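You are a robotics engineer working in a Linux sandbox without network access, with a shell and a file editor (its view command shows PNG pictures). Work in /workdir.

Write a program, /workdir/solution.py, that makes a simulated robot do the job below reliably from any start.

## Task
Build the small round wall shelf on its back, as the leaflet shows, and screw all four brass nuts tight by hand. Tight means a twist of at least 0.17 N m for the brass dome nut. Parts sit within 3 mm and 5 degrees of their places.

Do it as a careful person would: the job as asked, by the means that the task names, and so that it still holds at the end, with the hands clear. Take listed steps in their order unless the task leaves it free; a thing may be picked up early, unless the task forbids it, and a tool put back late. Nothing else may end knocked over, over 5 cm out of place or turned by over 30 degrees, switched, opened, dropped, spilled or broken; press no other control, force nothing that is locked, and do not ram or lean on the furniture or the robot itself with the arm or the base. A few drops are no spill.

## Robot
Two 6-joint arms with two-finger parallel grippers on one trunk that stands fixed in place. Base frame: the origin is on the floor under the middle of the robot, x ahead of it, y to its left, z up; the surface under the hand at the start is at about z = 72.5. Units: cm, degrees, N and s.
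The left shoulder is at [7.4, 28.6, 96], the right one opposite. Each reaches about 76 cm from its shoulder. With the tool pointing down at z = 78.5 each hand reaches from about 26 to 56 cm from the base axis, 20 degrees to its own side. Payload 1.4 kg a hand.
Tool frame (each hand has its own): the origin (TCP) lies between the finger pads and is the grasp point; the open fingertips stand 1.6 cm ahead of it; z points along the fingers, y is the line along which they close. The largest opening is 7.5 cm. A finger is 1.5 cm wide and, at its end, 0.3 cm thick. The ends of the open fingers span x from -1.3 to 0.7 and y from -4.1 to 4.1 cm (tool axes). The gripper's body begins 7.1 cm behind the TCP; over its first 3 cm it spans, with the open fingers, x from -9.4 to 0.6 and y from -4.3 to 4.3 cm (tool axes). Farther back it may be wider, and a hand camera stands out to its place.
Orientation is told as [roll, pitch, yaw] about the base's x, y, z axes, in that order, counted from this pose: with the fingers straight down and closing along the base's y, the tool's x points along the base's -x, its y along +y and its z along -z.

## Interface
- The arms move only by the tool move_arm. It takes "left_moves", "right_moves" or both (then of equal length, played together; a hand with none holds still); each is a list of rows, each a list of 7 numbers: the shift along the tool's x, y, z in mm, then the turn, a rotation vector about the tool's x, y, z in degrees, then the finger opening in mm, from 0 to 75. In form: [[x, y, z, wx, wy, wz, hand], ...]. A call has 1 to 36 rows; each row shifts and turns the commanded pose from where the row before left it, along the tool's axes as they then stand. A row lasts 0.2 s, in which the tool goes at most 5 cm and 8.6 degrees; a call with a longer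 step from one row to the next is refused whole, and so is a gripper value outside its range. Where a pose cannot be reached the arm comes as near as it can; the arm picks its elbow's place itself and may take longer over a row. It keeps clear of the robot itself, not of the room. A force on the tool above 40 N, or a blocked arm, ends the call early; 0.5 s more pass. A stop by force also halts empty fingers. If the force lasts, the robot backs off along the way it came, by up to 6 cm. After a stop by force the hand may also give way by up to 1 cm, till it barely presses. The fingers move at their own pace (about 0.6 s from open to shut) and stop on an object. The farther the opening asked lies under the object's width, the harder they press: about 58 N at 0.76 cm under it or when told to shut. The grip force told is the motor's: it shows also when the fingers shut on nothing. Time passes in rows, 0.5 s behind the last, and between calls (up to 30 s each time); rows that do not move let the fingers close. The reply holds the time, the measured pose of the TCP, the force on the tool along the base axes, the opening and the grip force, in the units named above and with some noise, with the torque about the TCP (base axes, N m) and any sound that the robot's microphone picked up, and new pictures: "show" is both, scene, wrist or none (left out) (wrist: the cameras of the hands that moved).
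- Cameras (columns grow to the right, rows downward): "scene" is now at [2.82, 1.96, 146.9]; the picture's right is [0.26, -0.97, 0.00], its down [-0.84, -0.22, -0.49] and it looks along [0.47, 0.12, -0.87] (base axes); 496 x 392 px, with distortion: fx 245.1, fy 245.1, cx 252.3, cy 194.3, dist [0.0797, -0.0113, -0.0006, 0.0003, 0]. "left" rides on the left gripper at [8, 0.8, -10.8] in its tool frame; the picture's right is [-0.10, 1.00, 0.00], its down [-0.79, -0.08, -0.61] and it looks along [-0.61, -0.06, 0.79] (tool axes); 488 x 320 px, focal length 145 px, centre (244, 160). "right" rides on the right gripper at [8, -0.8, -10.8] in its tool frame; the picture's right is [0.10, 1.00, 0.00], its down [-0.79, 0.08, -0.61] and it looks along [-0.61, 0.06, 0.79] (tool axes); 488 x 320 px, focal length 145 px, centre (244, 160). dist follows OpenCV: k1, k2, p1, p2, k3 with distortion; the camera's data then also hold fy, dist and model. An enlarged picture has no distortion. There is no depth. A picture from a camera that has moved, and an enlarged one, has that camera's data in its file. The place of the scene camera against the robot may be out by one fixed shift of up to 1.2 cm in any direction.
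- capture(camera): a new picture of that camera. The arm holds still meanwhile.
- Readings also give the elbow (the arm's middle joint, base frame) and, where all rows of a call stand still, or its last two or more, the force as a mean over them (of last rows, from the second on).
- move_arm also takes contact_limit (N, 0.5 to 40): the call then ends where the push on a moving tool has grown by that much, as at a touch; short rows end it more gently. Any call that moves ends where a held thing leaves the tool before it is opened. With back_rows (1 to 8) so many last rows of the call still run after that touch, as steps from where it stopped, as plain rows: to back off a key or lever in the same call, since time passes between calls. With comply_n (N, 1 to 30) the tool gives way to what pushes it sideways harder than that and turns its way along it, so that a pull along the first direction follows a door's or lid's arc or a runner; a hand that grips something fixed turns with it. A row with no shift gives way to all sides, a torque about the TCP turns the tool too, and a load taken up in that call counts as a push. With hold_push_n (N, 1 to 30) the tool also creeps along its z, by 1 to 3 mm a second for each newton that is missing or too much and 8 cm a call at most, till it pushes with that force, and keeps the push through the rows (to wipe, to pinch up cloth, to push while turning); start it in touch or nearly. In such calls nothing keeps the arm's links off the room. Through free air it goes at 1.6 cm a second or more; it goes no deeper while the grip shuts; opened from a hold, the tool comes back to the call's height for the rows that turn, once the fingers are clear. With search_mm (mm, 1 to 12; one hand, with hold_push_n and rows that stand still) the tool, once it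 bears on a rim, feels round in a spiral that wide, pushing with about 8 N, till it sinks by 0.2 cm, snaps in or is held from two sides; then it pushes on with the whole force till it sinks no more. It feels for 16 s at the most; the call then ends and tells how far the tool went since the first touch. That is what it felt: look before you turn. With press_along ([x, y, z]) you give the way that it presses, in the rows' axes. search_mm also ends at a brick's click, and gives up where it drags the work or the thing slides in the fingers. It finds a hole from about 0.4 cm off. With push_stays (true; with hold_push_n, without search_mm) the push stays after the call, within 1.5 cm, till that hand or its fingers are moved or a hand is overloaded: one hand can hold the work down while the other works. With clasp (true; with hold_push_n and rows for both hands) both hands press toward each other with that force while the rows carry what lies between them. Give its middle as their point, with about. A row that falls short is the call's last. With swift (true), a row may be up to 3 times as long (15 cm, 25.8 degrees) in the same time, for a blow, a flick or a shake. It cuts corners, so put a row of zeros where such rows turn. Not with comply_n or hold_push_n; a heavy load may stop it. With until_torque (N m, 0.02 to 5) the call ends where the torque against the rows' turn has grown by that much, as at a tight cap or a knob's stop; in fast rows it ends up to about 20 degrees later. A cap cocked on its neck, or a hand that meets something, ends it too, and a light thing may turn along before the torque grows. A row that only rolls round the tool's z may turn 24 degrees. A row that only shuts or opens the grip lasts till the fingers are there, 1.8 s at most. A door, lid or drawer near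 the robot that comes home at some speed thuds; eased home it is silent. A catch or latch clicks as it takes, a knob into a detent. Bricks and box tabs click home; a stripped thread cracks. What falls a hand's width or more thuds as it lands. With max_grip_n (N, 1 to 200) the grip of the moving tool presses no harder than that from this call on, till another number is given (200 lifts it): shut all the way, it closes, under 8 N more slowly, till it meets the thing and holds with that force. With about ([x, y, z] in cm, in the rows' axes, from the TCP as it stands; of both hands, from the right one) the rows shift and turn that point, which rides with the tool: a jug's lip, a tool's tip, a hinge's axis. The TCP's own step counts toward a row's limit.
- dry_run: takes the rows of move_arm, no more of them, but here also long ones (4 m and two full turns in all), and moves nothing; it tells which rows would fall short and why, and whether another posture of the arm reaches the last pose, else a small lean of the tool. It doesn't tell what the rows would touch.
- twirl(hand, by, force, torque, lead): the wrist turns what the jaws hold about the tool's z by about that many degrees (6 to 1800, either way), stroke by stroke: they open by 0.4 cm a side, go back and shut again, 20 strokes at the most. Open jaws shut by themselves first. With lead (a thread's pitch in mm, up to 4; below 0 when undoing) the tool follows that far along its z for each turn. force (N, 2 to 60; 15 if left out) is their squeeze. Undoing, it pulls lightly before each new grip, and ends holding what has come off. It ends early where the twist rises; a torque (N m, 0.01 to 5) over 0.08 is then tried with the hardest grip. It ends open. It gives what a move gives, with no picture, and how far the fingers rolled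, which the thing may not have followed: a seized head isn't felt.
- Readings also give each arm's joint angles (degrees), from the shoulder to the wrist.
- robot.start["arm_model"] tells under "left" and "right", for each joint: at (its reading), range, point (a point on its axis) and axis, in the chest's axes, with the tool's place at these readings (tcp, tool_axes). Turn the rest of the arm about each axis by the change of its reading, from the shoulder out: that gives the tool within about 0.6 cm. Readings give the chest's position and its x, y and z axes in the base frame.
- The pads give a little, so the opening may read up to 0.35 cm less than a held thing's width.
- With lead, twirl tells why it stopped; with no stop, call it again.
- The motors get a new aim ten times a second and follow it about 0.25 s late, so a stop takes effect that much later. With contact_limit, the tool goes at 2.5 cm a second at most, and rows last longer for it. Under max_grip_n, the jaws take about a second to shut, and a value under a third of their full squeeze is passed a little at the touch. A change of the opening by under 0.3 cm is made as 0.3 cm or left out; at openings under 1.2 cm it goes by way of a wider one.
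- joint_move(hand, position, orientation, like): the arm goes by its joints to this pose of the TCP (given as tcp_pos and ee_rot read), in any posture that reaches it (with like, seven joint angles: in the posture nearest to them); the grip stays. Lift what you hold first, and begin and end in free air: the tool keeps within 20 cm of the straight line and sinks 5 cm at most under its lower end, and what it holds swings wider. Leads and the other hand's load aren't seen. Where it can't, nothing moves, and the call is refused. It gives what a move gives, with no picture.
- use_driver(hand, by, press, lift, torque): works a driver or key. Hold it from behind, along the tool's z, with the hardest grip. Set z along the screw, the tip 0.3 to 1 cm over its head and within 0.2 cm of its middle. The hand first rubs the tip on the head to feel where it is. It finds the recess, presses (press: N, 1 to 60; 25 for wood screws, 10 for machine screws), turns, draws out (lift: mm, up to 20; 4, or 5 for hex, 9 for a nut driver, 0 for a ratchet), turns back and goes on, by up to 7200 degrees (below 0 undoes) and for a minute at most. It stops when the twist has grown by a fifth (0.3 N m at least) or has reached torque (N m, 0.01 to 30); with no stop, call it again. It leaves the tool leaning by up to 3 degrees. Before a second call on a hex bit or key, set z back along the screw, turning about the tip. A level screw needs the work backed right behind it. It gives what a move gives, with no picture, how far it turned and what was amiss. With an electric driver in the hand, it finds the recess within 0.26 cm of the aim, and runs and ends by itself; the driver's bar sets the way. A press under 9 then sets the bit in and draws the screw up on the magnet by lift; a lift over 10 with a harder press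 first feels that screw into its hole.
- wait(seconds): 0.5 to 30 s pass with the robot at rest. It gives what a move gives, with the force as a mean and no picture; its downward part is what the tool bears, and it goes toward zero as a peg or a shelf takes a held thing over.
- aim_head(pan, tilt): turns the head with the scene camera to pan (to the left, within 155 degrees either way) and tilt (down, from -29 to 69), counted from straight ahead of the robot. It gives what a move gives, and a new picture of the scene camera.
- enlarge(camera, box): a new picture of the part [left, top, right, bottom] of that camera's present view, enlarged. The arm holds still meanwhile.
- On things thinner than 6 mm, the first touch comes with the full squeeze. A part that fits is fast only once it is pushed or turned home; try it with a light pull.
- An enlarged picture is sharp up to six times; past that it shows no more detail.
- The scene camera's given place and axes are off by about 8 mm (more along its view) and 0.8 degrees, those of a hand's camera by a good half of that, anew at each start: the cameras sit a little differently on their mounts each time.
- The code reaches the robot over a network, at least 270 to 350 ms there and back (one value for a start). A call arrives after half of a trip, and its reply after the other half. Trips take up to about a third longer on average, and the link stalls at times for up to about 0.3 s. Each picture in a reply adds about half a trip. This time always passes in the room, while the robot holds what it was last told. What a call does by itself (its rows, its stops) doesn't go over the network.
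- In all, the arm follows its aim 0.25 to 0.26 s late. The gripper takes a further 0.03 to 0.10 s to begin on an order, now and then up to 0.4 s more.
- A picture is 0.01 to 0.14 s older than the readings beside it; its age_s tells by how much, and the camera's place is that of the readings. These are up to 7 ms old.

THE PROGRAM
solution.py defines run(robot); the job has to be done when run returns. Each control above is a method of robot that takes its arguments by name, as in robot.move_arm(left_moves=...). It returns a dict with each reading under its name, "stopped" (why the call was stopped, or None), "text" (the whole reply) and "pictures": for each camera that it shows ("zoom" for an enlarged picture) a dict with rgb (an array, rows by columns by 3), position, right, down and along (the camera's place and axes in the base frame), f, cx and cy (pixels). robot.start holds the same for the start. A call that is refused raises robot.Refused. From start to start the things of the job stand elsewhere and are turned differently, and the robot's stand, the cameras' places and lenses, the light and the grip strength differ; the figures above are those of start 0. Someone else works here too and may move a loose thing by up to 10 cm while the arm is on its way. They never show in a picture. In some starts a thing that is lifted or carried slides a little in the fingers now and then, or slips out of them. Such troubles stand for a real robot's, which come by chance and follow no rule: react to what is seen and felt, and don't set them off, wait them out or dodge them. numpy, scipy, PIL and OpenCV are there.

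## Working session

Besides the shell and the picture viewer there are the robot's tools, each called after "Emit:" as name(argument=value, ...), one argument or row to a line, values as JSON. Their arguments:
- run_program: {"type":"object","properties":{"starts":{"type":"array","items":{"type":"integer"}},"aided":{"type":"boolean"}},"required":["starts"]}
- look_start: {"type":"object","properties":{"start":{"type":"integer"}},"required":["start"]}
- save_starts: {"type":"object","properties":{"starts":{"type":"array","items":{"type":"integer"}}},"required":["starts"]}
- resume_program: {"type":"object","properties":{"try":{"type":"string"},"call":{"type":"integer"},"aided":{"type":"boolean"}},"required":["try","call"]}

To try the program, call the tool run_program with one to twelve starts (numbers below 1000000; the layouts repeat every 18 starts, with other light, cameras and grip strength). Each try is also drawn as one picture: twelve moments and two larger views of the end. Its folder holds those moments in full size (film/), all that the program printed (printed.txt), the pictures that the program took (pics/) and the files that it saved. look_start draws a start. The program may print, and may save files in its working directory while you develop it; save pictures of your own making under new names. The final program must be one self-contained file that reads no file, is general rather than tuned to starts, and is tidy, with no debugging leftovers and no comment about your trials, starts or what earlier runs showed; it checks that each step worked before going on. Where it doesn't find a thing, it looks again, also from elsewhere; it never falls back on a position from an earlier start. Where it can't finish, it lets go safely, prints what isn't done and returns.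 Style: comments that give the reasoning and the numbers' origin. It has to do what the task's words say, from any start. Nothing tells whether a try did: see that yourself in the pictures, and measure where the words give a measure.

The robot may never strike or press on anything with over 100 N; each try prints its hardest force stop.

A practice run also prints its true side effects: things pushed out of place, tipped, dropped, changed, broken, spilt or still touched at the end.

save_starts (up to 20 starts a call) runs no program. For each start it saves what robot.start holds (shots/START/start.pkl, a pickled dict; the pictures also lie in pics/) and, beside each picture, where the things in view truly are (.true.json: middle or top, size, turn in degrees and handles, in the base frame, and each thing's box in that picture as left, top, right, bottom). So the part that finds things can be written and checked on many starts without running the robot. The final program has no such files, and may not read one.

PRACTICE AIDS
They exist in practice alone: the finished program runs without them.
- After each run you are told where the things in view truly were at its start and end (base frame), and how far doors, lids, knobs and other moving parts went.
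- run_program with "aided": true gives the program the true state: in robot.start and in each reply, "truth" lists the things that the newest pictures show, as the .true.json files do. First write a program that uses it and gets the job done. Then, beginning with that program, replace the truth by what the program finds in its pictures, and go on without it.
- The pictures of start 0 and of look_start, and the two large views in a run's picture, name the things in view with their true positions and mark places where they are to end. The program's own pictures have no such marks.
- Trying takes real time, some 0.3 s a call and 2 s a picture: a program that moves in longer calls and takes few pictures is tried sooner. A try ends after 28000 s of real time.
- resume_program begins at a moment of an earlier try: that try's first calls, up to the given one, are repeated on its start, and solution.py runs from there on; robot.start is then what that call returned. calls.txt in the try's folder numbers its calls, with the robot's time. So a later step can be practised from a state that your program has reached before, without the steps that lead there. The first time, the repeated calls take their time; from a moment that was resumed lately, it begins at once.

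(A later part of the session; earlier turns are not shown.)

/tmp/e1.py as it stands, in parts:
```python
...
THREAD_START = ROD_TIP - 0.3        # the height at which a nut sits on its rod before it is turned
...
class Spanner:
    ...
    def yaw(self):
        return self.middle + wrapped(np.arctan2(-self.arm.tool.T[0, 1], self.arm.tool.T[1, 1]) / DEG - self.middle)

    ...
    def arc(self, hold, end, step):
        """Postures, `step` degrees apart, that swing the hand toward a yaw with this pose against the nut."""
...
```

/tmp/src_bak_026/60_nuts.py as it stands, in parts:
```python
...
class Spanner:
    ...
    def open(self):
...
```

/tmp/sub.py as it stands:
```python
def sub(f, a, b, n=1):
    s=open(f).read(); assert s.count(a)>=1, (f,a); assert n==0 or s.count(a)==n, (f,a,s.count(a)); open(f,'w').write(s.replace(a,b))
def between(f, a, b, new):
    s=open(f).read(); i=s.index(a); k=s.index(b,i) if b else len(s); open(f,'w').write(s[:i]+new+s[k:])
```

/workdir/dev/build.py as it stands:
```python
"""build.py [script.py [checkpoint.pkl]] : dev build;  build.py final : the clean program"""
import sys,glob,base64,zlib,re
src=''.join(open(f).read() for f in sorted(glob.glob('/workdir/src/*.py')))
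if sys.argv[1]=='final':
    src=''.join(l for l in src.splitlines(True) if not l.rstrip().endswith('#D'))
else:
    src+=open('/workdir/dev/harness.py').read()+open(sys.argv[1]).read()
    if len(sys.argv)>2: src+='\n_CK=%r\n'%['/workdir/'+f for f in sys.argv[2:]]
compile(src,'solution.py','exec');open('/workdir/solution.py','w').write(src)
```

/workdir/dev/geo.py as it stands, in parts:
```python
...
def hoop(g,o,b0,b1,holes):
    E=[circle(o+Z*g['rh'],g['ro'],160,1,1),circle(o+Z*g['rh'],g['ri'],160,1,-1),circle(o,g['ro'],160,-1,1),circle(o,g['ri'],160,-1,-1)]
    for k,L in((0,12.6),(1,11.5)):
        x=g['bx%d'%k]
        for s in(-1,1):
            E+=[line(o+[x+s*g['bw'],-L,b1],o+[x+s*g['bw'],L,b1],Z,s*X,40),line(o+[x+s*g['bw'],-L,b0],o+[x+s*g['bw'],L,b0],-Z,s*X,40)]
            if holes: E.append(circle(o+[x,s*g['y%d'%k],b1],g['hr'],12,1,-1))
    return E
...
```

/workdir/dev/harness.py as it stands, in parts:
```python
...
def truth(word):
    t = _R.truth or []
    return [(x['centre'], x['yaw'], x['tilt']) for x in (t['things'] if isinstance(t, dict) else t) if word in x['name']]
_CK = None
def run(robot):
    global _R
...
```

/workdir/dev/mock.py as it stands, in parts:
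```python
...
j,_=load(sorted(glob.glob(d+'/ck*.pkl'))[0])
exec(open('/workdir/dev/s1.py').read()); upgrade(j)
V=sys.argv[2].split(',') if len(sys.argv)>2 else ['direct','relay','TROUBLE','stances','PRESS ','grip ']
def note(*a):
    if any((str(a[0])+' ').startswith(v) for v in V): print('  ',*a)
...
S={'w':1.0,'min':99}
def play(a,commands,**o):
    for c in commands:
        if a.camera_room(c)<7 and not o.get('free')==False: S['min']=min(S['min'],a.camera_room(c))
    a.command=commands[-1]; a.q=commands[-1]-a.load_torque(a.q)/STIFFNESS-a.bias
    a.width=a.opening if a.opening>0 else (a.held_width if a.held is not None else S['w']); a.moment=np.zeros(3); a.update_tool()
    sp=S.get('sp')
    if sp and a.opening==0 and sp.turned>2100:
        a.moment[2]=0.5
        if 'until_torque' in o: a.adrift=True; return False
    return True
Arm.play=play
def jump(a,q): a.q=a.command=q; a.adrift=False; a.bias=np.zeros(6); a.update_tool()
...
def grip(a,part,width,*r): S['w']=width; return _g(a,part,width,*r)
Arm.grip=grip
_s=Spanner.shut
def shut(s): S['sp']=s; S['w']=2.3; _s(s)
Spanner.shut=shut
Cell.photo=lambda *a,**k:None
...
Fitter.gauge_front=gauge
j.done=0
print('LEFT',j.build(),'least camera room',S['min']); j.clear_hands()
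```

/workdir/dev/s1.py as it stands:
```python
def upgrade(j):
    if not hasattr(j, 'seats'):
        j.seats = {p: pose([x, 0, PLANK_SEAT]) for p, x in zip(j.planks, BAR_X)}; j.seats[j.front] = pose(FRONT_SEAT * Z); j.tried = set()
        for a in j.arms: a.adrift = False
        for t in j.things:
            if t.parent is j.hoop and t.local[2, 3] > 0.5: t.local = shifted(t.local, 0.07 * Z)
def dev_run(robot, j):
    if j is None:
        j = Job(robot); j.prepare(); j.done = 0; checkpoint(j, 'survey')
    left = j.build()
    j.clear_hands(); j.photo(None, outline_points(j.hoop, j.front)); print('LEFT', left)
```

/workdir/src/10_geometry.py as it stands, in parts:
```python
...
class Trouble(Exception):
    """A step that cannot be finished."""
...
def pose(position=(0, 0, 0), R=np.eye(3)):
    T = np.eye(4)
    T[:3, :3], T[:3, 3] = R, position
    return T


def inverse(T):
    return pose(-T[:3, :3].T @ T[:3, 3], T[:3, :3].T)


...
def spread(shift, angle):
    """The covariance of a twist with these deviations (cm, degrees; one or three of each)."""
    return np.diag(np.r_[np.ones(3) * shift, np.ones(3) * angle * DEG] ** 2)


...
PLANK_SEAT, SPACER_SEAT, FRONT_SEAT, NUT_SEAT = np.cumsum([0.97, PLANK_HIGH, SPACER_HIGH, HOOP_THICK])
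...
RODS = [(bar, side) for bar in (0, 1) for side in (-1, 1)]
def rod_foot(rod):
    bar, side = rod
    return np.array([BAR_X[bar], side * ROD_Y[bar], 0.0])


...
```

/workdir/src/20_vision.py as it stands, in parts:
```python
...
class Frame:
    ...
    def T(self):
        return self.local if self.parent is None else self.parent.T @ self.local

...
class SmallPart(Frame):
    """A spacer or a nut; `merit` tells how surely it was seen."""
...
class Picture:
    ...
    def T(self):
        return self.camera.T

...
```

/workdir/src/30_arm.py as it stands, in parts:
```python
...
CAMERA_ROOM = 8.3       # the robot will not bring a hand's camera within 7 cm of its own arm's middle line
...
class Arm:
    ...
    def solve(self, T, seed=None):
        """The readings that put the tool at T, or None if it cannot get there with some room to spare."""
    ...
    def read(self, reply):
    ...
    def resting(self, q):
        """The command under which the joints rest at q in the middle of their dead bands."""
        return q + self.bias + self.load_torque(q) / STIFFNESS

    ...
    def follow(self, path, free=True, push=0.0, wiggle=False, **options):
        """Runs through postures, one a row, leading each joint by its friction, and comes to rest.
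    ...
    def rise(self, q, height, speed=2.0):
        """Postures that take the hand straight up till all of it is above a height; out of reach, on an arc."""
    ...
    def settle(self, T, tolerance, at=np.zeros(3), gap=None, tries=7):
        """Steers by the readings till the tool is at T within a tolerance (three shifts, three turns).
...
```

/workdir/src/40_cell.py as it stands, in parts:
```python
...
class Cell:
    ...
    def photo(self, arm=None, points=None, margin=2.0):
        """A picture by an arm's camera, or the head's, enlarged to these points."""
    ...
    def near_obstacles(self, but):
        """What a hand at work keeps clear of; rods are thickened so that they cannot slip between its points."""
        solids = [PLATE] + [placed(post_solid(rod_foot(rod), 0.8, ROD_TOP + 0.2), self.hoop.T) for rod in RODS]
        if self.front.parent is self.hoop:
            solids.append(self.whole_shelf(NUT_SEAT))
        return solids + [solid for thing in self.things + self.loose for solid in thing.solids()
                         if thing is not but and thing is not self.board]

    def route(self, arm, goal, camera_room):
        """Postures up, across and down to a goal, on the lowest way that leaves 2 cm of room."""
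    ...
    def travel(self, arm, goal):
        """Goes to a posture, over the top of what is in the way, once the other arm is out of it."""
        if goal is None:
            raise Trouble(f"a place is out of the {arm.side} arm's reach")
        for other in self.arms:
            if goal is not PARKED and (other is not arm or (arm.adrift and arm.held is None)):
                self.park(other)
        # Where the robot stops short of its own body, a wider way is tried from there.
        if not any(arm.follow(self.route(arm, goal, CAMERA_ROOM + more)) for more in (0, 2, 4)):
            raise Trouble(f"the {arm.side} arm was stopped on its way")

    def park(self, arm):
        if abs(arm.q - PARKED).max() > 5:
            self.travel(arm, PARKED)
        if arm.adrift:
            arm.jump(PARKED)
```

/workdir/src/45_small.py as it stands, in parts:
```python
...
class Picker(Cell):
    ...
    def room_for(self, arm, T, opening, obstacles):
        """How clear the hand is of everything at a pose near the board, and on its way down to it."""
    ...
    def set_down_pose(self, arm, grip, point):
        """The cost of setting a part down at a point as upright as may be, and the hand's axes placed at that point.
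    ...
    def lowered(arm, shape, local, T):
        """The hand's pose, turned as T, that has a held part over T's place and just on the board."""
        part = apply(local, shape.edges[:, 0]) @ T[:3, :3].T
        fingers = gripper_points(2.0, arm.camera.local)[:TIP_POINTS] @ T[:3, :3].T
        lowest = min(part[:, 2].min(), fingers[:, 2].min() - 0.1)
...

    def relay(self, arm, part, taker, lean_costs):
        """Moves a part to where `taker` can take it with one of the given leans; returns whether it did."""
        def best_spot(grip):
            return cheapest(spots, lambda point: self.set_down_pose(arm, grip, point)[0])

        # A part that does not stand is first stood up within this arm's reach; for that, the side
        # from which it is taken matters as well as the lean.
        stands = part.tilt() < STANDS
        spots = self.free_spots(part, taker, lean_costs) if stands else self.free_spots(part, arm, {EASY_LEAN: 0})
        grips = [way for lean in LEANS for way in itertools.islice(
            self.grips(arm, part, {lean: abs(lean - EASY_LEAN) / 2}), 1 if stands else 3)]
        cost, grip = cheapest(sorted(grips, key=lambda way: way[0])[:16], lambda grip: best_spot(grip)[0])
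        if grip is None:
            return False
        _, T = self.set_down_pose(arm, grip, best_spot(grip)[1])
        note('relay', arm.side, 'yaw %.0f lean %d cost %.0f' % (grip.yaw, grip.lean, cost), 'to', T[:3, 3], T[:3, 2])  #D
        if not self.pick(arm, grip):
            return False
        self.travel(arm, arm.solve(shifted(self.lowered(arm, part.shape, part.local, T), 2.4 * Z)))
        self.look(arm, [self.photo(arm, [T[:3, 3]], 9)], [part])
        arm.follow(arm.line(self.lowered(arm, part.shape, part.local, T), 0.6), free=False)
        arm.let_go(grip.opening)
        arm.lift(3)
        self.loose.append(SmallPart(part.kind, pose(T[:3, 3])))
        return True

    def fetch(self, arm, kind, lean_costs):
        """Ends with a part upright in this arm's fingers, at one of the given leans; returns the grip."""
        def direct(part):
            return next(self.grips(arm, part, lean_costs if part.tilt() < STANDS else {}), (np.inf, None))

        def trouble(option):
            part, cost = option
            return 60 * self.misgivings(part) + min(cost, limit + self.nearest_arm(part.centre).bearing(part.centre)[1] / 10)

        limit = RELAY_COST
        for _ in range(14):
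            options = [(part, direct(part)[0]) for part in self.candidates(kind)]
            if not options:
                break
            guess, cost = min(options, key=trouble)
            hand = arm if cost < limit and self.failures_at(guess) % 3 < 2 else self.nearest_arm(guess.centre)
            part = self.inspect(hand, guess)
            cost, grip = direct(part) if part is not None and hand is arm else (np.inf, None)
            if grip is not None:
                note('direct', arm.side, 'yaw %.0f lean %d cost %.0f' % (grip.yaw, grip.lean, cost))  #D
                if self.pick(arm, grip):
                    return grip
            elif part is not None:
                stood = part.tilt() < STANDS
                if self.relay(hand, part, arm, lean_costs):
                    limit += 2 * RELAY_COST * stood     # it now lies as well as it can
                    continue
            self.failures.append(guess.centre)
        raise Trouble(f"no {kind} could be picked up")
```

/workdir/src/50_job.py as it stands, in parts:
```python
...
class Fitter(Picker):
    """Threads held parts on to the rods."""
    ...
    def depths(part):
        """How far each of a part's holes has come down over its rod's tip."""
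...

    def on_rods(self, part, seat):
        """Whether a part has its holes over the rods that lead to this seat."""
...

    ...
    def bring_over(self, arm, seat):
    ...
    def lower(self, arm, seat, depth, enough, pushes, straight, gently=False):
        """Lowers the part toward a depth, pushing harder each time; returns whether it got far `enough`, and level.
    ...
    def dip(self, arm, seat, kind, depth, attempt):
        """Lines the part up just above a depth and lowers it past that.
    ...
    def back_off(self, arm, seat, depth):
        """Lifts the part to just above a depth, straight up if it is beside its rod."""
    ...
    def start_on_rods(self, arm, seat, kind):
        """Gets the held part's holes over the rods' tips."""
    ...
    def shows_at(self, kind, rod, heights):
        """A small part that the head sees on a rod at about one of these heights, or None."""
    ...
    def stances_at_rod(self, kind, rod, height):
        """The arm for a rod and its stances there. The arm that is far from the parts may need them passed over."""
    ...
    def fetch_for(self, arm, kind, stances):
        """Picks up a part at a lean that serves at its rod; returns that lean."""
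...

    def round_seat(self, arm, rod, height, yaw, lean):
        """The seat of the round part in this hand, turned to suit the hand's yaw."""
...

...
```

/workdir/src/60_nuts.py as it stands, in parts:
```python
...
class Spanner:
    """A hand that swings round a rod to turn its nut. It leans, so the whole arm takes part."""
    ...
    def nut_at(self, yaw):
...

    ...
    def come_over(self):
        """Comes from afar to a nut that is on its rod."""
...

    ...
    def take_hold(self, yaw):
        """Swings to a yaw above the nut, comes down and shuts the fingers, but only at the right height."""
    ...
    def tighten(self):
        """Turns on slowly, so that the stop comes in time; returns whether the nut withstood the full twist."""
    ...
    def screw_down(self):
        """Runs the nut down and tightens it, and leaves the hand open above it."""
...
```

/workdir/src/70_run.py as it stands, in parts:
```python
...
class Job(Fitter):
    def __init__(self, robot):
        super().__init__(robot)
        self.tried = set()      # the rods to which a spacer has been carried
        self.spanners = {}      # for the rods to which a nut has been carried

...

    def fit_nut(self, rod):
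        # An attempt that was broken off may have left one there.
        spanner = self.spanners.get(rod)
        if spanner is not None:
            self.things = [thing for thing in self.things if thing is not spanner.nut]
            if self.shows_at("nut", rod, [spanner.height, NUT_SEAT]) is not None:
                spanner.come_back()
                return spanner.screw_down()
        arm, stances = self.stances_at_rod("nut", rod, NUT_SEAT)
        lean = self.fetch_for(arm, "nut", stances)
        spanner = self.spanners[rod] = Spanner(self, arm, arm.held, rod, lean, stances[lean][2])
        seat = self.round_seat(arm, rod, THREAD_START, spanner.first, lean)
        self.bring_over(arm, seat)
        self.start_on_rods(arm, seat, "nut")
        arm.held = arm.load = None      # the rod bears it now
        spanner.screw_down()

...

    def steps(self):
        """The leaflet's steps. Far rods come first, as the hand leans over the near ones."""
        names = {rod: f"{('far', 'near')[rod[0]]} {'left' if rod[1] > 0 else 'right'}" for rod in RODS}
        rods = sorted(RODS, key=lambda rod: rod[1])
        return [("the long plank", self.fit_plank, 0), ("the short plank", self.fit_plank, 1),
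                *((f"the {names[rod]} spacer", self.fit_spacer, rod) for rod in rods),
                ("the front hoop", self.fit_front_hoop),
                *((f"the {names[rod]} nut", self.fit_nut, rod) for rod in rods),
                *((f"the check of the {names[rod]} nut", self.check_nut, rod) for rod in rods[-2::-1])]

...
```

```bash
cd /workdir && cat > /tmp/e2.py <<'EOF'
exec(open('/tmp/sub.py').read())
f='src/40_cell.py'
between(f,'''        # Where the robot stops short of its own body, a wider way''','''    def park(self, arm):''','''        # Where the robot stops short of its own body or at a joint's end, a wider way is tried from there.
        for more in (0, 2, 4):
            if arm.follow(self.route(arm, goal, CAMERA_ROOM + more)):
                return
            if arm.stopped:
                break
            arm.jump(np.clip(arm.resting(arm.q), arm.limits[:, 0] + 5, arm.limits[:, 1] - 5))
        raise Trouble(f"the {arm.side} arm was stopped on its way")

''')
f='src/70_run.py'
between(f,"    def fit_nut(self, rod):","    def steps(self):",'''    def return_to(self, rod):
        """A hand above the nut that the head sees on a rod, or None if there is none."""
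        self.things = [thing for thing in self.things if thing is not self.nuts[rod]]
        nut = self.shows_at("nut", rod, np.linspace(NUT_SEAT, THREAD_START, 3))
        if nut is None:
            return None
        arm, stances = self.stances_at_rod("nut", rod, NUT_SEAT)
        lean = min(stances, key=lambda lean: stances[lean][0])
        spanner = Spanner(self, arm, nut, rod, max(NUT_SEAT, nut.local[2, 3]), lean, stances[lean][2])
        self.nuts[rod] = nut
        spanner.come_over()
        return spanner

    def fit_nut(self, rod):
        # An attempt that was broken off may have left one there.
        spanner = self.return_to(rod) if rod in self.nuts else None
        if spanner is None:
            arm, stances = self.stances_at_rod("nut", rod, NUT_SEAT)
            lean = self.fetch_for(arm, "nut", stances)
            self.nuts[rod] = arm.held
            spanner = Spanner(self, arm, arm.held, rod, THREAD_START, lean, stances[lean][2])
            seat = self.round_seat(arm, rod, THREAD_START, spanner.first, lean)
            self.bring_over(arm, seat)
            self.start_on_rods(arm, seat, "nut")
            arm.held = arm.load = None      # the rod bears it now
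        spanner.screw_down()

    def check_nut(self, rod):
        """Tries a nut again: tightening the others may have let the stack under it settle."""
        spanner = self.return_to(rod)
        if spanner is None:
            raise Trouble("it does not show on its rod")
        if not spanner.tighten():
            spanner.screw_down()

''')
sub(f,"        self.spanners = {}      # for the rods to which a nut has been carried","        self.nuts = {}          # the nut that has been carried to each rod")
f='dev/harness.py'
sub(f,"_CK = None\n",'''def nut_truth(sp):
    p = sp.nut_at(0)[:3, 3]; t = sorted(truth('nut'), key=lambda x: np.linalg.norm(np.array(x[0]) - p)) if _R else []
    return 'TRUE yaw %s z %s tilt %s hoop %s' % (t[0][1], t[0][0][2], t[0][2], [x[1] for x in truth('hoop')]) if t else ''
_CK = None
''')
f='dev/s1.py'
sub(f,"def upgrade(j):\n","""def upgrade(j):
    for a in j.arms: a.stopped = ''
    if not hasattr(j, 'nuts'): j.nuts = {r: s.nut for r, s in getattr(j, 'spanners', {}).items()}
""")
EOF
python3 /tmp/e2.py
cat > dev/x1.py <<'EOF'
def upgrade(j):
    for a in j.arms: a.stopped = ''
    if not hasattr(j, 'nuts'): j.nuts = {r: s.nut for r, s in getattr(j, 'spanners', {}).items()}
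def peek(sp, tag):
    a = sp.arm; sp.cell.photo(a, [sp.nut_at(0)[:3, 3]], 6)
    note('X', tag, 'hand %.1f' % sp.yaw(), 'Mz %.2f' % a.moment[2], 'F', _R.last[a.side + '_wrist_force'], 'w', a.width, 'lag', (a.command - a.q), nut_truth(sp))
def steps(sp, by, n, top):
    a = sp.arm; y0 = sp.yaw(); hold = inverse(sp.nut_at(y0)) @ a.tool.T
    for q in sp.arc(hold, y0 + by * n, abs(by) + .01):
        a.play([a.resting(q)] * 3); peek(sp, 'step')
        if abs(a.moment[2]) > top: break
def exp_nuts(j):
    rods = sorted(RODS, key=lambda rod: rod[1])
    for rod in (rods[2], rods[0]):
        sp = j.return_to(rod); note('X ROD', rod)
        for k in range(2):
            sp.take_hold(sp.middle + 25 + 10 * k); peek(sp, 'held'); steps(sp, -4, 9, 0.5); sp.rise(); peek(sp, 'up')
        note('X tighten', sp.tighten()); peek(sp, 'up')
        if rod == rods[2]:
            sp.take_hold(sp.middle - 25); peek(sp, 'held back'); steps(sp, 5, 14, 0.9); sp.rise(); peek(sp, 'up')
            sp.take_hold(sp.middle + 40); peek(sp, 'held'); steps(sp, -4, 20, 0.5); sp.rise(); peek(sp, 'up')
            note('X tighten', sp.tighten()); peek(sp, 'up')
    j.fit_nut(rods[3]); note('X FOURTH done')
    for rod in rods[::-1]:
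        sp = j.return_to(rod); note('X ROD', rod); peek(sp, 'before'); note('X tighten', sp.tighten()); peek(sp, 'up')
def exp_spacer(j):
    rod = (1, 1); arm, stances = j.stances_at_rod("spacer", rod, SPACER_SEAT)
    lean = j.fetch_for(arm, "spacer", stances); seat = j.round_seat(arm, rod, SPACER_SEAT, stances[lean][1], lean)
    j.bring_over(arm, seat); j.start_on_rods(arm, seat, 'spacer')
    for k in range(28):
        v = k % 4
        j.back_off(arm, seat, 0.82)
        if not j.on_rods(arm.held, seat): j.start_on_rods(arm, seat, 'spacer')
        d0 = j.depths(arm.held)[0]
        if v == 0: j.lower(arm, seat, 1.6, 1.1, (0,), straight=True)
        elif v == 1: j.dip(arm, seat, 'plank', 0.82, 0)
        elif v == 2: j.dip(arm, seat, 'spacer', 0.82, 0)
        else: j.lower(arm, seat, 1.6, 1.1, (0,), straight=False, gently=True)
        note('X variant', v, 'from %.2f to %.2f' % (d0, j.depths(arm.held)[0]), j.hoop.T[:2, 3])
def dev_run(robot, j):
    exp_nuts(j) if j.done > 6 else exp_spacer(j)
EOF
sed -i "s/^_s=Spanner.shut$//; s/^def shut(s):.*$/_s=Spanner.take_hold\ndef shut(s,y): S['sp']=s; S['w']=2.3; _s(s,y)/; s/^Spanner.shut=shut/Spanner.take_hold=shut/" dev/mock.py
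python3 - <<'EOF'
exec(open('/tmp/sub.py').read())
f='/workdir/dev/mock.py'
between(f,"    sp=S.get('sp')","Arm.play=play","""    sp=S.get('sp'); a.stopped=''
    if sp and a.opening==0 and sp.height<NUT_SEAT+.02 and 'until_torque' in o: a.adrift=True; a.stopped='torque'; return False
    return True
""")
sub(f,"j.done=0\n","""def shows(s,kind,rod,h):
    p=SmallPart(kind,pose(rod_foot(rod)+h[0]*Z),spread(.1,1)); p.parent=s.hoop; return p
Fitter.shows_at=shows
j.done=0
""")
EOF
(TO=300 python3 -u dev/mock.py 027_start51 direct,relay,TROUBLE,stances > /tmp/m51.txt 2>&1 &  TO=300 python3 -u dev/mock.py 027_start40 direct,relay,TROUBLE,stances > /tmp/m40.txt 2>&1; wait); sed -n '/front hoop/,$p' /tmp/m51.txt | cut -c1-200; sed -n '/front hoop/,$p' /tmp/m40.txt | cut -c1-200
```

```text
the front hoop 17s
   stances right (0, -1) {5: (20, 36, 180), 10: (17, 36, 180), 15: (14, 36, 180), 20: (12, 36, 180), 25: (14, 36, 180), 30: (17, 36, 180), 35: (20, 36, 180), 40: (22, 36, 180), 45: (26, 36, 165)}
   direct right yaw -9 lean 20 cost 0
the far right nut 22s
   stances right (1, -1) {0: (22, 51, 180), 5: (20, 51, 180), 10: (17, 51, 180), 15: (14, 51, 180), 20: (12, 51, 180), 25: (14, 51, 180), 30: (17, 51, 180)}
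   direct right yaw -7 lean 20 cost 0
the near right nut 26s
   stances left (0, 1) {0: (22, -23, 180), 5: (20, -23, 180), 10: (17, -23, 180), 15: (14, -23, 180), 20: (12, -23, 180), 25: (14, -23, 180), 30: (17, -23, 180), 35: (20, -23, 180), 40: (22, -23, 180)
   relay right yaw 50 lean 0 cost 130 to [ 33.45 -20.81  73.4 ] [ 0.  0. -1.]
   direct left yaw -32 lean 35 cost 29
the far left nut 44s
   stances right (1, 1) {15: (27, 65, 120), 20: (18, 65, 120), 25: (18, 65, 135), 30: (19, 65, 150)}
   direct right yaw -42 lean 20 cost 9
the near left nut 48s
   stances left (0, 1) {0: (22, -23, 180), 5: (20, -23, 180), 10: (17, -23, 180), 15: (14, -23, 180), 20: (12, -23, 180), 25: (14, -23, 180), 30: (17, -23, 180), 35: (20, -23, 180), 40: (22, -23, 180)
the check of the far left nut 50s
   stances right (1, -1) {0: (22, 51, 180), 5: (20, 51, 180), 10: (17, 51, 180), 15: (14, 51, 180), 20: (12, 51, 180), 25: (14, 51, 180), 30: (17, 51, 180)}
the check of the near right nut 52s
   stances right (0, -1) {5: (20, 36, 180), 10: (17, 36, 180), 15: (14, 36, 180), 20: (12, 36, 180), 25: (14, 36, 180), 30: (17, 36, 180), 35: (20, 36, 180), 40: (22, 36, 180), 45: (26, 36, 165)}
the check of the far right nut 54s
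LEFT [] least camera room 99
the front hoop 27s
   stances right (0, -1) {10: (17, 40, 180), 15: (14, 40, 180), 20: (12, 40, 180), 25: (16, 40, 165), 30: (18, 40, 165), 35: (22, 40, 150), 40: (24, 40, 150), 45: (27, 40, 150)}
   direct right yaw -1 lean 20 cost 0
the far right nut 32s
   stances right (1, -1) {0: (26, 54, 180), 5: (20, 54, 180), 10: (17, 54, 180), 15: (14, 54, 180), 20: (12, 54, 180), 25: (14, 54, 180), 30: (17, 54, 180)}
   direct right yaw -1 lean 20 cost 0
the near right nut 37s
   stances left (0, 1) {0: (22, -16, 180), 5: (20, -16, 180), 10: (17, -16, 180), 15: (14, -16, 180), 20: (12, -16, 180), 25: (14, -16, 180), 30: (17, -16, 180), 35: (20, -16, 180), 40: (22, -16, 180)
   direct left yaw -70 lean 45 cost 23
the far left nut 42s
   stances left (1, 1) {0: (22, -28, 180), 5: (20, -28, 180), 10: (17, -28, 180), 15: (14, -28, 180), 20: (12, -28, 180), 25: (15, -28, 180), 30: (22, -28, 180)}
   relay right yaw 63 lean -10 cost 100 to [ 34.28 -16.52  73.4 ] [-0.16 -0.07 -0.98]
   direct left yaw -29 lean 25 cost 16
the near left nut 55s
   stances left (0, 1) {0: (22, -16, 180), 5: (20, -16, 180), 10: (17, -16, 180), 15: (14, -16, 180), 20: (12, -16, 180), 25: (14, -16, 180), 30: (17, -16, 180), 35: (20, -16, 180), 40: (22, -16, 180)
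the check of the far left nut 56s
   stances right (1, -1) {0: (26, 54, 180), 5: (20, 54, 180), 10: (17, 54, 180), 15: (14, 54, 180), 20: (12, 54, 180), 25: (14, 54, 180), 30: (17, 54, 180)}
the check of the near right nut 58s
   stances right (0, -1) {10: (17, 40, 180), 15: (14, 40, 180), 20: (12, 40, 180), 25: (16, 40, 165), 30: (18, 40, 165), 35: (22, 40, 150), 40: (24, 40, 150), 45: (27, 40, 150)}
the check of the far right nut 60s
LEFT [] least camera room 99
```

```bash
cd /workdir && python3 - <<'EOF'
exec(open('/tmp/sub.py').read())
f='src/45_small.py'
sub(f,"""'to', T[:3, 3], T[:3, 2])  #D""","""'to', T[:3, 3], T[:3, 2], 'set-down %.0f' % self.set_down_pose(arm, grip, T[:3, 3])[0], 'room %.2f' % self.room_for(arm, self.lowered(arm, part.shape, inverse(grip.T) @ part.T, T), grip.opening, self.near_obstacles(part)), arm.solve(self.lowered(arm, part.shape, inverse(grip.T) @ part.T, T)), 'pick', part.centre, 'room %.2f' % self.room_for(arm, grip.T, grip.opening, self.near_obstacles(part)), arm.solve(grip.T), 'spots', [round(c) for c, _ in spots])  #D""")
sub(f,"""note('direct', arm.side, 'yaw %.0f lean %d cost %.0f' % (grip.yaw, grip.lean, cost))  #D""","""note('direct', arm.side, 'yaw %.0f lean %d cost %.0f' % (grip.yaw, grip.lean, cost), part.centre, 'room %.2f' % self.room_for(arm, grip.T, grip.opening, self.near_obstacles(part)), arm.solve(grip.T))  #D""")
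EOF
python3 dev/build.py dev/x1.py runs/027_start39/ck1131.pkl runs/027_start38/ck0443.pkl && cp -r src /tmp/src_x1 && cat > /tmp/mocks.sh <<'EOF'
cd /workdir
for s in "$@"; do TO=400 python3 -u dev/mock.py 027_start$s direct,relay,TROUBLE,stances > /tmp/m$s.txt 2>&1; done
EOF
nohup sh /tmp/mocks.sh 36 37 38 39 40 41 > /dev/null 2>&1 &
nohup sh /tmp/mocks.sh 42 45 47 50 51 52 > /dev/null 2>&1 &
sleep 1; tail -2 runs/027_start39/calls.txt; sed -n '1129,1133p' runs/027_start39/calls.txt | cut -c1-150
```

```text
1520 2839.7 s move_arm
1521 2840.0 s enlarge
1129 2135.7 s enlarge
1130 2136.2 s enlarge
1131 2136.7 s enlarge
1132 2140.5 s enlarge
1133 2146.9 s move_arm
```

Emit:
resume_program(
  try="027_start39",
  call=1131,
  aided=true,
)

```text
start 39: the program ran to its end; ended at 2450 s after 230 calls; force stops 0; side effects: none; picture: runs/028_start39/film.png
truly, at the start (base frame, cm): front hoop middle [40.5, 38.0, 75.6], turned -90.0 degrees; long drilled plank middle [40.5, -23.5, 78.4], turned -180.0 degrees; short drilled plank middle [40.5, -17.0, 78.4], turned -180.0 degrees; white spacer middle [26.1, -36.5, 73.9], turned 71.0 degrees; white spacer middle [22.6, -31.2, 73.2], turned 93.0 degrees; white spacer middle [34.7, -28.8, 73.9], turned 112.0 degrees; brass dome nut middle [30.0, -35.5, 74.2], turned 90.0 degrees; brass dome nut middle [36.3, -33.5, 74.2], turned 148.0 degrees; brass dome nut middle [44.0, -35.5, 74.2], turned 90.0 degrees; brass dome nut middle [51.0, -35.5, 74.2], turned 90.0 degrees; back hoop middle [40.5, 4.0, 80.2], turned -90.0 degrees; hoop shelf job board middle [40.5, 8.0, 74.0], turned -90.0 degrees
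truly, at the end (base frame, cm): front hoop middle [40.6, 3.6, 85.7], turned -92.0 degrees; long drilled plank middle [45.6, 3.5, 79.3], turned -92.0 degrees; short drilled plank middle [33.6, 3.8, 79.3], turned -91.0 degrees; white spacer middle [45.2, -7.6, 84.8], turned -3.0 degrees; white spacer middle [45.8, 14.8, 84.8], turned -138.0 degrees; white spacer middle [33.9, 13.3, 84.8], turned 75.0 degrees; brass dome nut middle [30.1, -35.5, 74.2], turned 90.0 degrees; brass dome nut middle [33.4, -5.6, 87.0], turned -85.0 degrees; brass dome nut middle [45.8, 14.7, 87.0], turned -116.0 degrees; brass dome nut middle [45.3, -7.6, 87.0], turned -162.0 degrees; back hoop middle [40.6, 3.7, 80.2], turned -91.0 degrees; checked duster middle [71.5, -27.7, 74.6], its own corners [[69.2, -29.3, 72.6], [74.2, -19.0, 72.6], [74.1, -23.6, 76.9], [62.9, -38.6, 72.6]], 21% lying open
Traceback (most recent call last):
  File "solution.py", line 2386, in run
    try: dev_run(_R, job)
         ~~~~~~~^^^^^^^^^
  File "solution.py", line 2428, in dev_run
    exp_nuts(j) if j.done > 6 else exp_spacer(j)
    ~~~~~~~~^^^
  File "solution.py", line 2410, in exp_nuts
    j.fit_nut(rods[3]); note('X FOURTH done')
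    ~~~~~~~~~^^^^^^^^^
  File "solution.py", line 2232, in fit_nut
    lean = self.fetch_for(arm, "nut", stances)
  File "solution.py", line 2049, in fetch_for
    return self.fetch(arm, kind, {lean: stance[0] - least for lean, stance in stances.items()}).lean
           ~~~~~~~~~~^^^^^^^^^^^^^^^^^^^^^^^^^^^^^^^^^^^^^^^^^^^^^^^^^^^^^^^^^^^^^^^^^^^^^^^^^^
  File "solution.py", line 1646, in fetch
    if self.pick(arm, grip):
       ~~~~~~~~~^^^^^^^^^^^
  File "solution.py", line 1541, in pick
    self.travel(arm, arm.solve(shifted(grip.T, 2.4 * Z)))
    ~~~~~~~~~~~^^^^^^^^^^^^^^^^^^^^^^^^^^^^^^^^^^^^^^^^^^
  File "solution.py", line 1376, in travel
    raise Trouble(f"the {arm.side} arm was stopped on its way")
<run_path>.Trouble: the right arm was stopped on its way
```

Emit:
resume_program(
  try="027_start38",
  call=443,
  aided=true,
)

```text
start 38: the program ran to its end; ended at 1442 s after 457 calls; force stops 0; side effects: hoop collar2 is still touched; picture: runs/029_start38/film.png
truly, at the start (base frame, cm): front hoop middle [50.5, 38.0, 75.6], turned -90.0 degrees; long drilled plank middle [50.5, -23.5, 78.4], turned 180.0 degrees; short drilled plank middle [50.5, -17.0, 78.4], turned 180.0 degrees; white spacer middle [42.3, -30.8, 73.9], turned 126.0 degrees; white spacer middle [31.9, -25.1, 73.2], turned -87.0 degrees; white spacer middle [39.5, -26.5, 73.9], turned 134.0 degrees; brass dome nut middle [40.0, -35.5, 74.2], turned 90.0 degrees; brass dome nut middle [47.0, -35.5, 74.2], turned 90.0 degrees; brass dome nut middle [54.0, -35.5, 74.2], turned 90.0 degrees; brass dome nut middle [58.7, -34.7, 74.2], turned -133.0 degrees; back hoop middle [50.5, 4.0, 80.2], turned -90.0 degrees; hoop shelf job board middle [50.5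, 8.0, 74.0], turned -90.0 degrees
truly, at the end (base frame, cm): front hoop middle [50.7, 38.0, 75.6], turned -90.0 degrees; long drilled plank middle [58.6, 3.4, 79.3], turned -95.0 degrees; short drilled plank middle [46.8, 4.6, 79.3], turned -95.0 degrees; white spacer middle [45.9, -4.7, 84.8], turned 152.0 degrees; white spacer middle [47.7, 13.9, 86.7], turned 43.0 degrees; brass dome nut middle [41.5, -28.4, 74.2], turned 88.0 degrees; brass dome nut middle [47.2, -35.5, 74.2], turned 90.0 degrees; brass dome nut middle [54.2, -35.5, 74.2], turned 90.0 degrees; brass dome nut middle [58.9, -34.7, 74.2], turned -133.0 degrees; hoop shelf job board middle [50.7, 8.0, 74.0], turned -90.0 degrees; back hoop middle [53.7, 3.9, 80.2], turned -95.0 degrees; orange t-shirt middle [81.8, -2.6, 75.7], its own corners (two of the hem, then the upper outer ends) [[73.9, -3.0, 72.6], [81.1, -2.2, 72.6], [86.7, -12.4, 72.6], [76.3, 5.1, 72.6]], the middle of its top edge [90.2, -4.8, 73.0], 21% lying open
```

```bash
cd /workdir; ls runs | tail -4; grep " X \|STROKE\|HOLD\|SWUNG\|SHOWS\|STOPPED\|direct\|relay" runs/028_start39/notes.txt | sed 's/^\[\([0-9]*\) [0-9]*s [0-9]*\]/\1/' | cut -c1-230 | head -150
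```

```text
027_start51
027_start52
028_start39
029_start38
1132 SHOWS nut (0, 1) 0.89 [ 4.97 11.26 12.76]
1138 X ROD (0, 1)
1139 SWUNG [ 0.01  0.01 -0.04]
1145 HOLD [-0.12  0.02 -0.09] 2.23
1146 X held hand 4.8 Mz 0.00 F [-2.2, 1.8, 0.0] w 2.23 lag [ 0.06 -0.14 -0.34 -0.06  0.01  0.15] TRUE yaw -110.0 z 87.0 tilt 0 hoop [-92.0, -90.0, -91.0, -84.0]
1148 X step hand 3.9 Mz 0.44 F [-0.8, -0.6, -0.4] w 2.23 lag [-0.   -0.37  0.14 -0.67 -0.9  -2.9 ] TRUE yaw -110.0 z 87.0 tilt 0 hoop [-92.0, -90.0, -91.0, -84.0]
1150 X step hand 0.6 Mz 0.52 F [4.4, -2.9, 0.1] w 2.23 lag [-0.14 -0.54  0.43 -0.97 -1.41 -3.56] TRUE yaw -113.0 z 87.0 tilt 0 hoop [-92.0, -90.0, -91.0, -84.0]
1154 X up hand 0.4 Mz -0.01 F [0.0, 0.0, -0.9] w 4.81 lag [ 0.09 -0.16 -0.08 -0.14  0.11  0.23] TRUE yaw -113.0 z 87.0 tilt 0 hoop [-92.0, -90.0, -91.0, -84.0]
1155 SWUNG [-0.02  0.09 -0.22]
1161 HOLD [-0.11  0.09 -0.07] 2.35
1162 X held hand 14.7 Mz -0.03 F [-1.2, -0.3, -0.3] w 2.35 lag [ 0.23 -0.28 -0.33 -0.1   0.1   0.26] TRUE yaw -113.0 z 87.0 tilt 0 hoop [-92.0, -90.0, -91.0, -84.0]
1164 X step hand 12.9 Mz 0.36 F [3.8, -2.0, 0.4] w 2.35 lag [ 0.01 -0.62  0.29 -0.86 -0.74 -2.03] TRUE yaw -113.0 z 87.0 tilt 0 hoop [-92.0, -90.0, -91.0, -84.0]
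1166 X step hand 8.2 Mz 0.22 F [6.6, -2.4, 0.6] w 2.29 lag [ 0.01 -0.86  0.72 -1.07 -0.89 -1.29] TRUE yaw -113.0 z 87.0 tilt 0 hoop [-92.0, -90.0, -91.0, -84.0]
1168 X step hand 3.8 Mz 0.14 F [3.6, -1.9, 1.5] w 2.26 lag [-0.04 -0.94  0.79 -1.13 -0.97 -0.86] TRUE yaw -113.0 z 87.0 tilt 0 hoop [-92.0, -90.0, -91.0, -84.0]
1170 X step hand 1.2 Mz 0.42 F [6.4, -3.2, 0.7] w 2.23 lag [-0.08 -1.11  1.09 -1.49 -1.39 -2.25] TRUE yaw -113.0 z 87.0 tilt 0 hoop [-92.0, -90.0, -91.0, -84.0]
1172 X step hand -1.7 Mz 0.56 F [7.1, -4.1, 2.0] w 2.23 lag [-0.1  -1.19  1.21 -1.62 -1.69 -3.32] TRUE yaw -115.0 z 87.0 tilt 0 hoop [-92.0, -90.0, -91.0, -84.0]
1176 X up hand -1.9 Mz -0.01 F [-3.8, 2.1, -1.1] w 4.84 lag [ 0.13  0.44 -0.67  0.21 -0.07  0.27] TRUE yaw -115.0 z 87.0 tilt 0 hoop [-92.0, -90.0, -91.0, -84.0]
1177 SWUNG [ 0.1  -0.04 -0.09]
1183 HOLD [-0.08  0.04 -0.12] 2.38
1184 STOPPED stopped in row 10 (left hand): the torque grew by the amount asked; the commanded pose is now the measured one [] [21.88 27.08 93.48 38.38 95.28 12.1 ]
1184 STROKE 0.34 by 17 'stopped in row 10 (left hand): the torque grew by the amoun [ 0.19 -0.15 -0.08] 2.23 [ 0.12  0.14 -0.17]
1189 X tighten True
1190 X up hand -0.9 Mz -0.02 F [-1.5, 1.0, -0.2] w 4.81 lag [ 0.08  0.43 -1.01  0.42  0.08 -1.22] TRUE yaw -116.0 z 87.0 tilt 0 hoop [-92.0, -90.0, -91.0, -84.0]
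1191 SWUNG [ 0.03 -0.11  0.02]
1197 HOLD [-0.16  0.12 -0.13] 2.26
1198 X held back hand -44.0 Mz -0.01 F [-0.5, -0.7, 0.1] w 2.26 lag [-0.04  0.05 -0.68  0.22 -0.55 -1.26] TRUE yaw -116.0 z 87.0 tilt 0 hoop [-92.0, -90.0, -91.0, -84.0]
1200 X step hand -42.4 Mz -0.51 F [1.6, 0.0, 0.4] w 2.26 lag [ 0.06 -0.25 -0.09 -0.48  0.53  2.12] TRUE yaw -115.0 z 87.0 tilt 0 hoop [-92.0, -90.0, -91.0, -84.0]
1202 X step hand -36.8 Mz -0.38 F [1.9, -0.7, 0.1] w 2.26 lag [ 0.07 -0.44  0.21 -0.71  0.45  1.52] TRUE yaw -109.0 z 87.0 tilt 0 hoop [-92.0, -90.0, -91.0, -84.0]
1204 X step hand -31.0 Mz -0.26 F [3.8, -0.3, 0.8] w 2.26 lag [ 0.02 -0.53  0.38 -0.81  0.28  0.71] TRUE yaw -103.0 z 87.0 tilt 0 hoop [-92.0, -90.0, -91.0, -84.0]
1206 X step hand -25.8 Mz -0.20 F [2.9, -0.4, 0.0] w 2.26 lag [ 0.06 -0.59  0.47 -0.89  0.35  0.59] TRUE yaw -98.0 z 87.0 tilt 0 hoop [-92.0, -90.0, -91.0, -84.0]
1208 X step hand -20.5 Mz -0.18 F [0.9, 0.1, 0.1] w 2.26 lag [ 0.08 -0.56  0.44 -0.85  0.37  0.24] TRUE yaw -92.0 z 87.0 tilt 0 hoop [-92.0, -90.0, -91.0, -84.0]
1210 X step hand -15.3 Mz -0.16 F [4.1, -1.2, 0.2] w 2.26 lag [ 0.17 -0.46  0.27 -0.64  0.38  0.17] TRUE yaw -87.0 z 87.0 tilt 0 hoop [-92.0, -90.0, -91.0, -84.0]
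1212 X step hand -10.2 Mz -0.14 F [1.4, -0.8, 0.1] w 2.26 lag [ 0.12 -0.33  0.02 -0.36  0.35 -0.  ] TRUE yaw -82.0 z 87.0 tilt 0 hoop [-92.0, -90.0, -91.0, -84.0]
1214 X step hand -5.1 Mz -0.11 F [-1.8, 1.3, 0.0] w 2.26 lag [ 0.11 -0.1  -0.36  0.02  0.28 -0.05] TRUE yaw -77.0 z 87.0 tilt 0 hoop [-92.0, -90.0, -91.0, -84.0]
1216 X step hand -0.2 Mz -0.15 F [-5.5, 1.7, 0.8] w 2.26 lag [ 0.05  0.15 -0.79  0.48  0.11  0.  ] TRUE yaw -71.0 z 87.0 tilt 0 hoop [-92.0, -90.0, -91.0, -84.0]
1218 X step hand 4.9 Mz -0.11 F [-6.3, 3.2, 0.6] w 2.26 lag [ 0.05  0.48 -1.29  0.99  0.1  -0.09] TRUE yaw -66.0 z 87.0 tilt 0 hoop [-92.0, -90.0, -91.0, -84.0]
1220 X step hand 10.0 Mz -0.11 F [-7.3, 4.0, 0.7] w 2.26 lag [ 0.15  0.35 -1.08  0.75  0.29 -0.1 ] TRUE yaw -61.0 z 87.0 tilt 0 hoop [-92.0, -90.0, -91.0, -84.0]
1222 X step hand 14.7 Mz -0.11 F [-6.7, 3.8, 0.2] w 2.26 lag [ 0.2   0.69 -1.66  1.42  0.42  0.28] TRUE yaw -56.0 z 87.0 tilt 0 hoop [-92.0, -90.0, -91.0, -84.0]
1224 X step hand 20.1 Mz -0.09 F [-8.0, 4.0, -0.5] w 2.23 lag [ 0.26  0.46 -1.25  0.95  0.53 -0.13] TRUE yaw -50.0 z 87.0 tilt 0 hoop [-92.0, -90.0, -91.0, -84.0]
1226 X step hand 25.3 Mz -0.09 F [-8.0, 4.2, 0.5] w 2.23 lag [ 0.27  0.55 -1.4   1.11  0.54 -0.25] TRUE yaw -45.0 z 87.0 tilt 0 hoop [-92.0, -90.0, -91.0, -84.0]
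1230 X up hand 25.4 Mz 0.02 F [2.0, -1.4, -1.1] w 4.84 lag [ 0.05 -0.59  0.21 -0.53 -0.19 -1.19] TRUE yaw -45.0 z 87.0 tilt 0 hoop [-92.0, -90.0, -91.0, -84.0]
1231 SWUNG [-0.01 -0.07  0.15]
1237 HOLD [-0.14  0.05 -0.13] 2.26
1238 X held hand 20.1 Mz 0.08 F [-2.4, 0.3, 0.2] w 2.26 lag [ 0.05 -0.34 -0.02 -0.53 -0.15 -1.38] TRUE yaw -45.0 z 87.0 tilt 0 hoop [-92.0, -90.0, -91.0, -84.0]
1240 X step hand 17.1 Mz 0.11 F [2.6, -0.5, 0.3] w 2.26 lag [ 0.04 -0.76  0.83 -1.37 -0.41 -2.48] TRUE yaw -48.0 z 87.0 tilt 0 hoop [-92.0, -90.0, -91.0, -84.0]
1242 X step hand 13.1 Mz 0.09 F [6.4, -2.1, 1.4] w 2.26 lag [-0.08 -1.1   1.4  -1.95 -0.6  -2.52] TRUE yaw -53.0 z 87.0 tilt 0 hoop [-92.0, -90.0, -91.0, -84.0]
1244 X step hand 8.9 Mz 0.12 F [7.2, -3.9, 3.0] w 2.26 lag [-0.09 -0.98  1.17 -1.65 -0.7  -2.3 ] TRUE yaw -57.0 z 87.0 tilt 0 hoop [-92.0, -90.0, -91.0, -84.0]
1246 X step hand 4.9 Mz 0.11 F [7.6, -3.8, 2.5] w 2.26 lag [-0.07 -1.19  1.53 -2.01 -0.68 -2.32] TRUE yaw -61.0 z 87.0 tilt 0 hoop [-92.0, -90.0, -91.0, -84.0]
1248 X step hand 0.9 Mz 0.13 F [5.2, -3.1, 2.2] w 2.26 lag [-0.14 -1.09  1.36 -1.85 -0.8  -2.31] TRUE yaw -65.0 z 87.0 tilt 0 hoop [-92.0, -90.0, -91.0, -84.0]
1250 X step hand -3.1 Mz 0.12 F [6.9, -3.7, 2.9] w 2.23 lag [-0.16 -0.92  1.07 -1.54 -0.95 -2.27] TRUE yaw -70.0 z 87.0 tilt 0 hoop [-92.0, -90.0, -91.0, -84.0]
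1252 X step hand -7.2 Mz 0.14 F [5.9, -1.5, 2.0] w 2.23 lag [-0.21 -1.04  1.3  -1.8  -0.94 -2.2 ] TRUE yaw -74.0 z 87.0 tilt 0 hoop [-92.0, -90.0, -91.0, -84.0]
1254 X step hand -11.2 Mz 0.12 F [6.3, -3.2, 2.5] w 2.23 lag [-0.22 -0.91  1.08 -1.56 -0.97 -2.19] TRUE yaw -78.0 z 87.0 tilt 0 hoop [-92.0, -90.0, -91.0, -84.0]
1256 X step hand -15.3 Mz 0.14 F [5.1, -2.8, 1.6] w 2.23 lag [-0.25 -0.97  1.16 -1.68 -0.99 -2.15] TRUE yaw -82.0 z 87.0 tilt 0 hoop [-92.0, -90.0, -91.0, -84.0]
1258 X step hand -19.3 Mz 0.16 F [4.3, -3.4, 1.1] w 2.23 lag [-0.3  -0.9   1.01 -1.5  -1.13 -2.15] TRUE yaw -86.0 z 87.0 tilt 0 hoop [-92.0, -90.0, -91.0, -84.0]
1260 X step hand -23.1 Mz 0.15 F [3.9, -3.7, 2.0] w 2.23 lag [-0.35 -0.87  0.97 -1.44 -1.28 -2.36] TRUE yaw -90.0 z 87.0 tilt 0 hoop [-92.0, -90.0, -91.0, -84.0]
1262 X step hand -27.0 Mz 0.22 F [2.4, -2.4, 0.8] w 2.23 lag [-0.42 -0.81  0.85 -1.31 -1.43 -2.47] TRUE yaw -94.0 z 87.0 tilt 0 hoop [-92.0, -90.0, -91.0, -84.0]
1264 X step hand -30.9 Mz 0.20 F [1.8, -2.5, 0.8] w 2.23 lag [-0.43 -0.64  0.57 -1.04 -1.46 -2.62] TRUE yaw -98.0 z 87.0 tilt 0 hoop [-92.0, -90.0, -91.0, -84.0]
1266 X step hand -34.5 Mz 0.28 F [1.3, -2.5, 1.0] w 2.23 lag [-0.46 -0.5   0.34 -0.76 -1.55 -2.98] TRUE yaw -102.0 z 87.0 tilt 0 hoop [-92.0, -90.0, -91.0, -84.0]
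1268 X step hand -38.3 Mz 0.34 F [1.2, -1.0, -0.1] w 2.23 lag [-0.44 -0.33  0.04 -0.36 -1.56 -3.23] TRUE yaw -105.0 z 87.0 tilt 0 hoop [-92.0, -90.0, -91.0, -84.0]
1270 X step hand -41.7 Mz 0.43 F [-0.4, -2.0, 0.7] w 2.23 lag [-0.34 -0.1  -0.36  0.12 -1.48 -3.76] TRUE yaw -109.0 z 87.0 tilt 0 hoop [-92.0, -90.0, -91.0, -84.0]
1272 X step hand -45.2 Mz 0.49 F [-3.5, -0.5, -1.0] w 2.23 lag [-0.3   0.16 -0.81  0.66 -1.41 -4.29] TRUE yaw -112.0 z 87.0 tilt 0 hoop [-92.0, -90.0, -91.0, -84.0]
1274 X step hand -48.6 Mz 0.55 F [-5.7, 1.3, 0.0] w 2.23 lag [-0.26  0.48 -1.35  1.23 -1.34 -4.93] TRUE yaw -115.0 z 87.0 tilt 0 hoop [-92.0, -90.0, -91.0, -84.0]
1278 X up hand -48.9 Mz -0.01 F [0.8, -0.5, -0.2] w 4.84 lag [-0.09  0.16 -0.81  0.7  -0.36 -1.45] TRUE yaw -115.0 z 87.0 tilt 0 hoop [-92.0, -90.0, -91.0, -84.0]
1279 SWUNG [0.08 0.04 0.21]
1286 HOLD [-0.14  0.09 -0.18] 2.35
1287 STOPPED stopped in row 9 (left hand): the torque grew by the amount asked; the commanded pose is now the measured one [] [21.86 26.98 93.91 37.78 95.38 12.9 ]
1287 STROKE 0.34 by 16 'stopped in row 9 (left hand): the torque grew by the amount [ 0.06 -0.08 -0.2 ] 2.23 [ 0.16  0.14 -0.26]
1293 X tighten True
1294 X up hand -1.8 Mz -0.04 F [-0.7, 0.7, -1.4] w 4.81 lag [ 0.13 -0.29 -0.35 -0.17 -0.45 -0.89] TRUE yaw -116.0 z 87.0 tilt 0 hoop [-92.0, -90.0, -91.0, -84.0]
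1295 SHOWS nut (0, -1) 0.97 [  4.99 -11.14  12.98]
1301 X ROD (0, -1)
1302 SWUNG [ 0.19 -0.02  0.06]
1308 HOLD [0.11 0.05 0.17] 2.35
1309 X held hand 54.7 Mz -0.02 F [-1.7, -0.8, 0.1] w 2.35 lag [ 0.11  0.33 -0.2   0.14  0.07  0.31] TRUE yaw -161.0 z 87.0 tilt 0 hoop [-92.0, -91.0, -90.0]
1311 X step hand 52.7 Mz 0.29 F [1.5, -0.3, 0.6] w 2.32 lag [ 0.23  0.06  0.12 -0.49  0.81  2.33] TRUE yaw -161.0 z 87.0 tilt 0 hoop [-92.0, -91.0, -90.0]
1313 X step hand 48.2 Mz 0.20 F [4.4, 1.8, 2.3] w 2.26 lag [ 0.33 -0.15  0.48 -0.74  1.1   1.82] TRUE yaw -161.0 z 87.0 tilt 0 hoop [-92.0, -91.0, -90.0]
1315 X step hand 44.5 Mz 0.28 F [5.8, 2.2, 3.0] w 2.23 lag [ 0.32 -0.26  0.71 -1.07  1.42  1.93] TRUE yaw -161.0 z 87.0 tilt 0 hoop [-92.0, -91.0, -90.0]
1317 X step hand 42.1 Mz 0.51 F [5.9, 1.6, 2.8] w 2.23 lag [ 0.39 -0.36  0.91 -1.23  2.06  3.56] TRUE yaw -161.0 z 87.0 tilt 0 hoop [-92.0, -91.0, -90.0]
1322 X up hand 42.0 Mz -0.02 F [3.3, 0.5, -2.0] w 4.81 lag [ 0.19 -0.63 -0.38 -0.03 -0.01  0.48] TRUE yaw -161.0 z 87.0 tilt 0 hoop [-92.0, -91.0, -90.0]
1323 SWUNG [-0.08  0.06  0.3 ]
1329 HOLD [0.07 0.04 0.08] 2.38
1330 X held hand 64.6 Mz -0.03 F [-2.6, -1.1, 0.0] w 2.38 lag [ 0.1  -0.19 -0.05 -0.07 -0.11  0.26] TRUE yaw -161.0 z 87.0 tilt 0 hoop [-92.0, -91.0, -90.0]
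1332 X step hand 64.2 Mz 0.56 F [2.8, 0.6, 0.4] w 2.38 lag [ 0.23 -0.51  0.47 -1.05  1.05  3.92] TRUE yaw -162.0 z 87.0 tilt 0 hoop [-92.0, -91.0, -90.0]
1336 X up hand 64.2 Mz 0.00 F [5.2, 2.7, 0.4] w 4.78 lag [ 0.03 -0.54 -0.09 -0.33 -0.01  0.2 ] TRUE yaw -162.0 z 87.0 tilt 0 hoop [-92.0, -91.0, -90.0]
1337 SWUNG [-0.08  0.02  0.03]
1343 HOLD [ 0.06 -0.02 -0.03] 2.38
1344 STOPPED stopped in row 4 (right hand): the torque grew by the amount asked; the commanded pose is now the measured one [] [ 27.97  33.8   82.68  45.68  77.79 -34.65]
1344 STROKE 0.34 by 2 'stopped in row 4 (right hand): the torque grew by the amoun [ 0.03 -0.13 -0.26] 2.38 [-0.01  0.09 -0.06]
1349 X tighten True
1350 X up hand 63.7 Mz -0.07 F [-3.4, -1.1, -1.0] w 4.78 lag [ 0.   -0.23  0.38 -0.63  0.11  0.92] TRUE yaw -162.0 z 87.0 tilt 0 hoop [-92.0, -91.0, -90.0]
1355 direct right yaw -12 lean 20 cost 19 [ 30.84 -35.27  74.  ] room 0.97 [-12.92  14.79 151.22  -5.43  89.07  -3.1 ]
1356 STOPPED None ["right hand out of reach, approached as far as the arm can: row 15 (row 15: the arm would meet the robot's body; short by 1.1 cm and 0.0 degrees)"] [-12.75   6.27 149.2    6.53  89.39  -2.7 ]
1358 STOPPED None ["right hand out of reach, approached as far as the arm can: row 13 (row 13: the arm would meet the robot's body; short by 1.2 cm and 0.0 degrees)"] [-13.51   5.84 149.18   6.91  88.9   -3.95]
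1360 STOPPED None ["right hand out of reach, approached as far as the arm can: row 13 (row 13: the arm would meet the robot's body; short by 1.2 cm and 0.0 degrees)"] [-13.5    5.9  149.21   7.31  88.91  -3.71]
```

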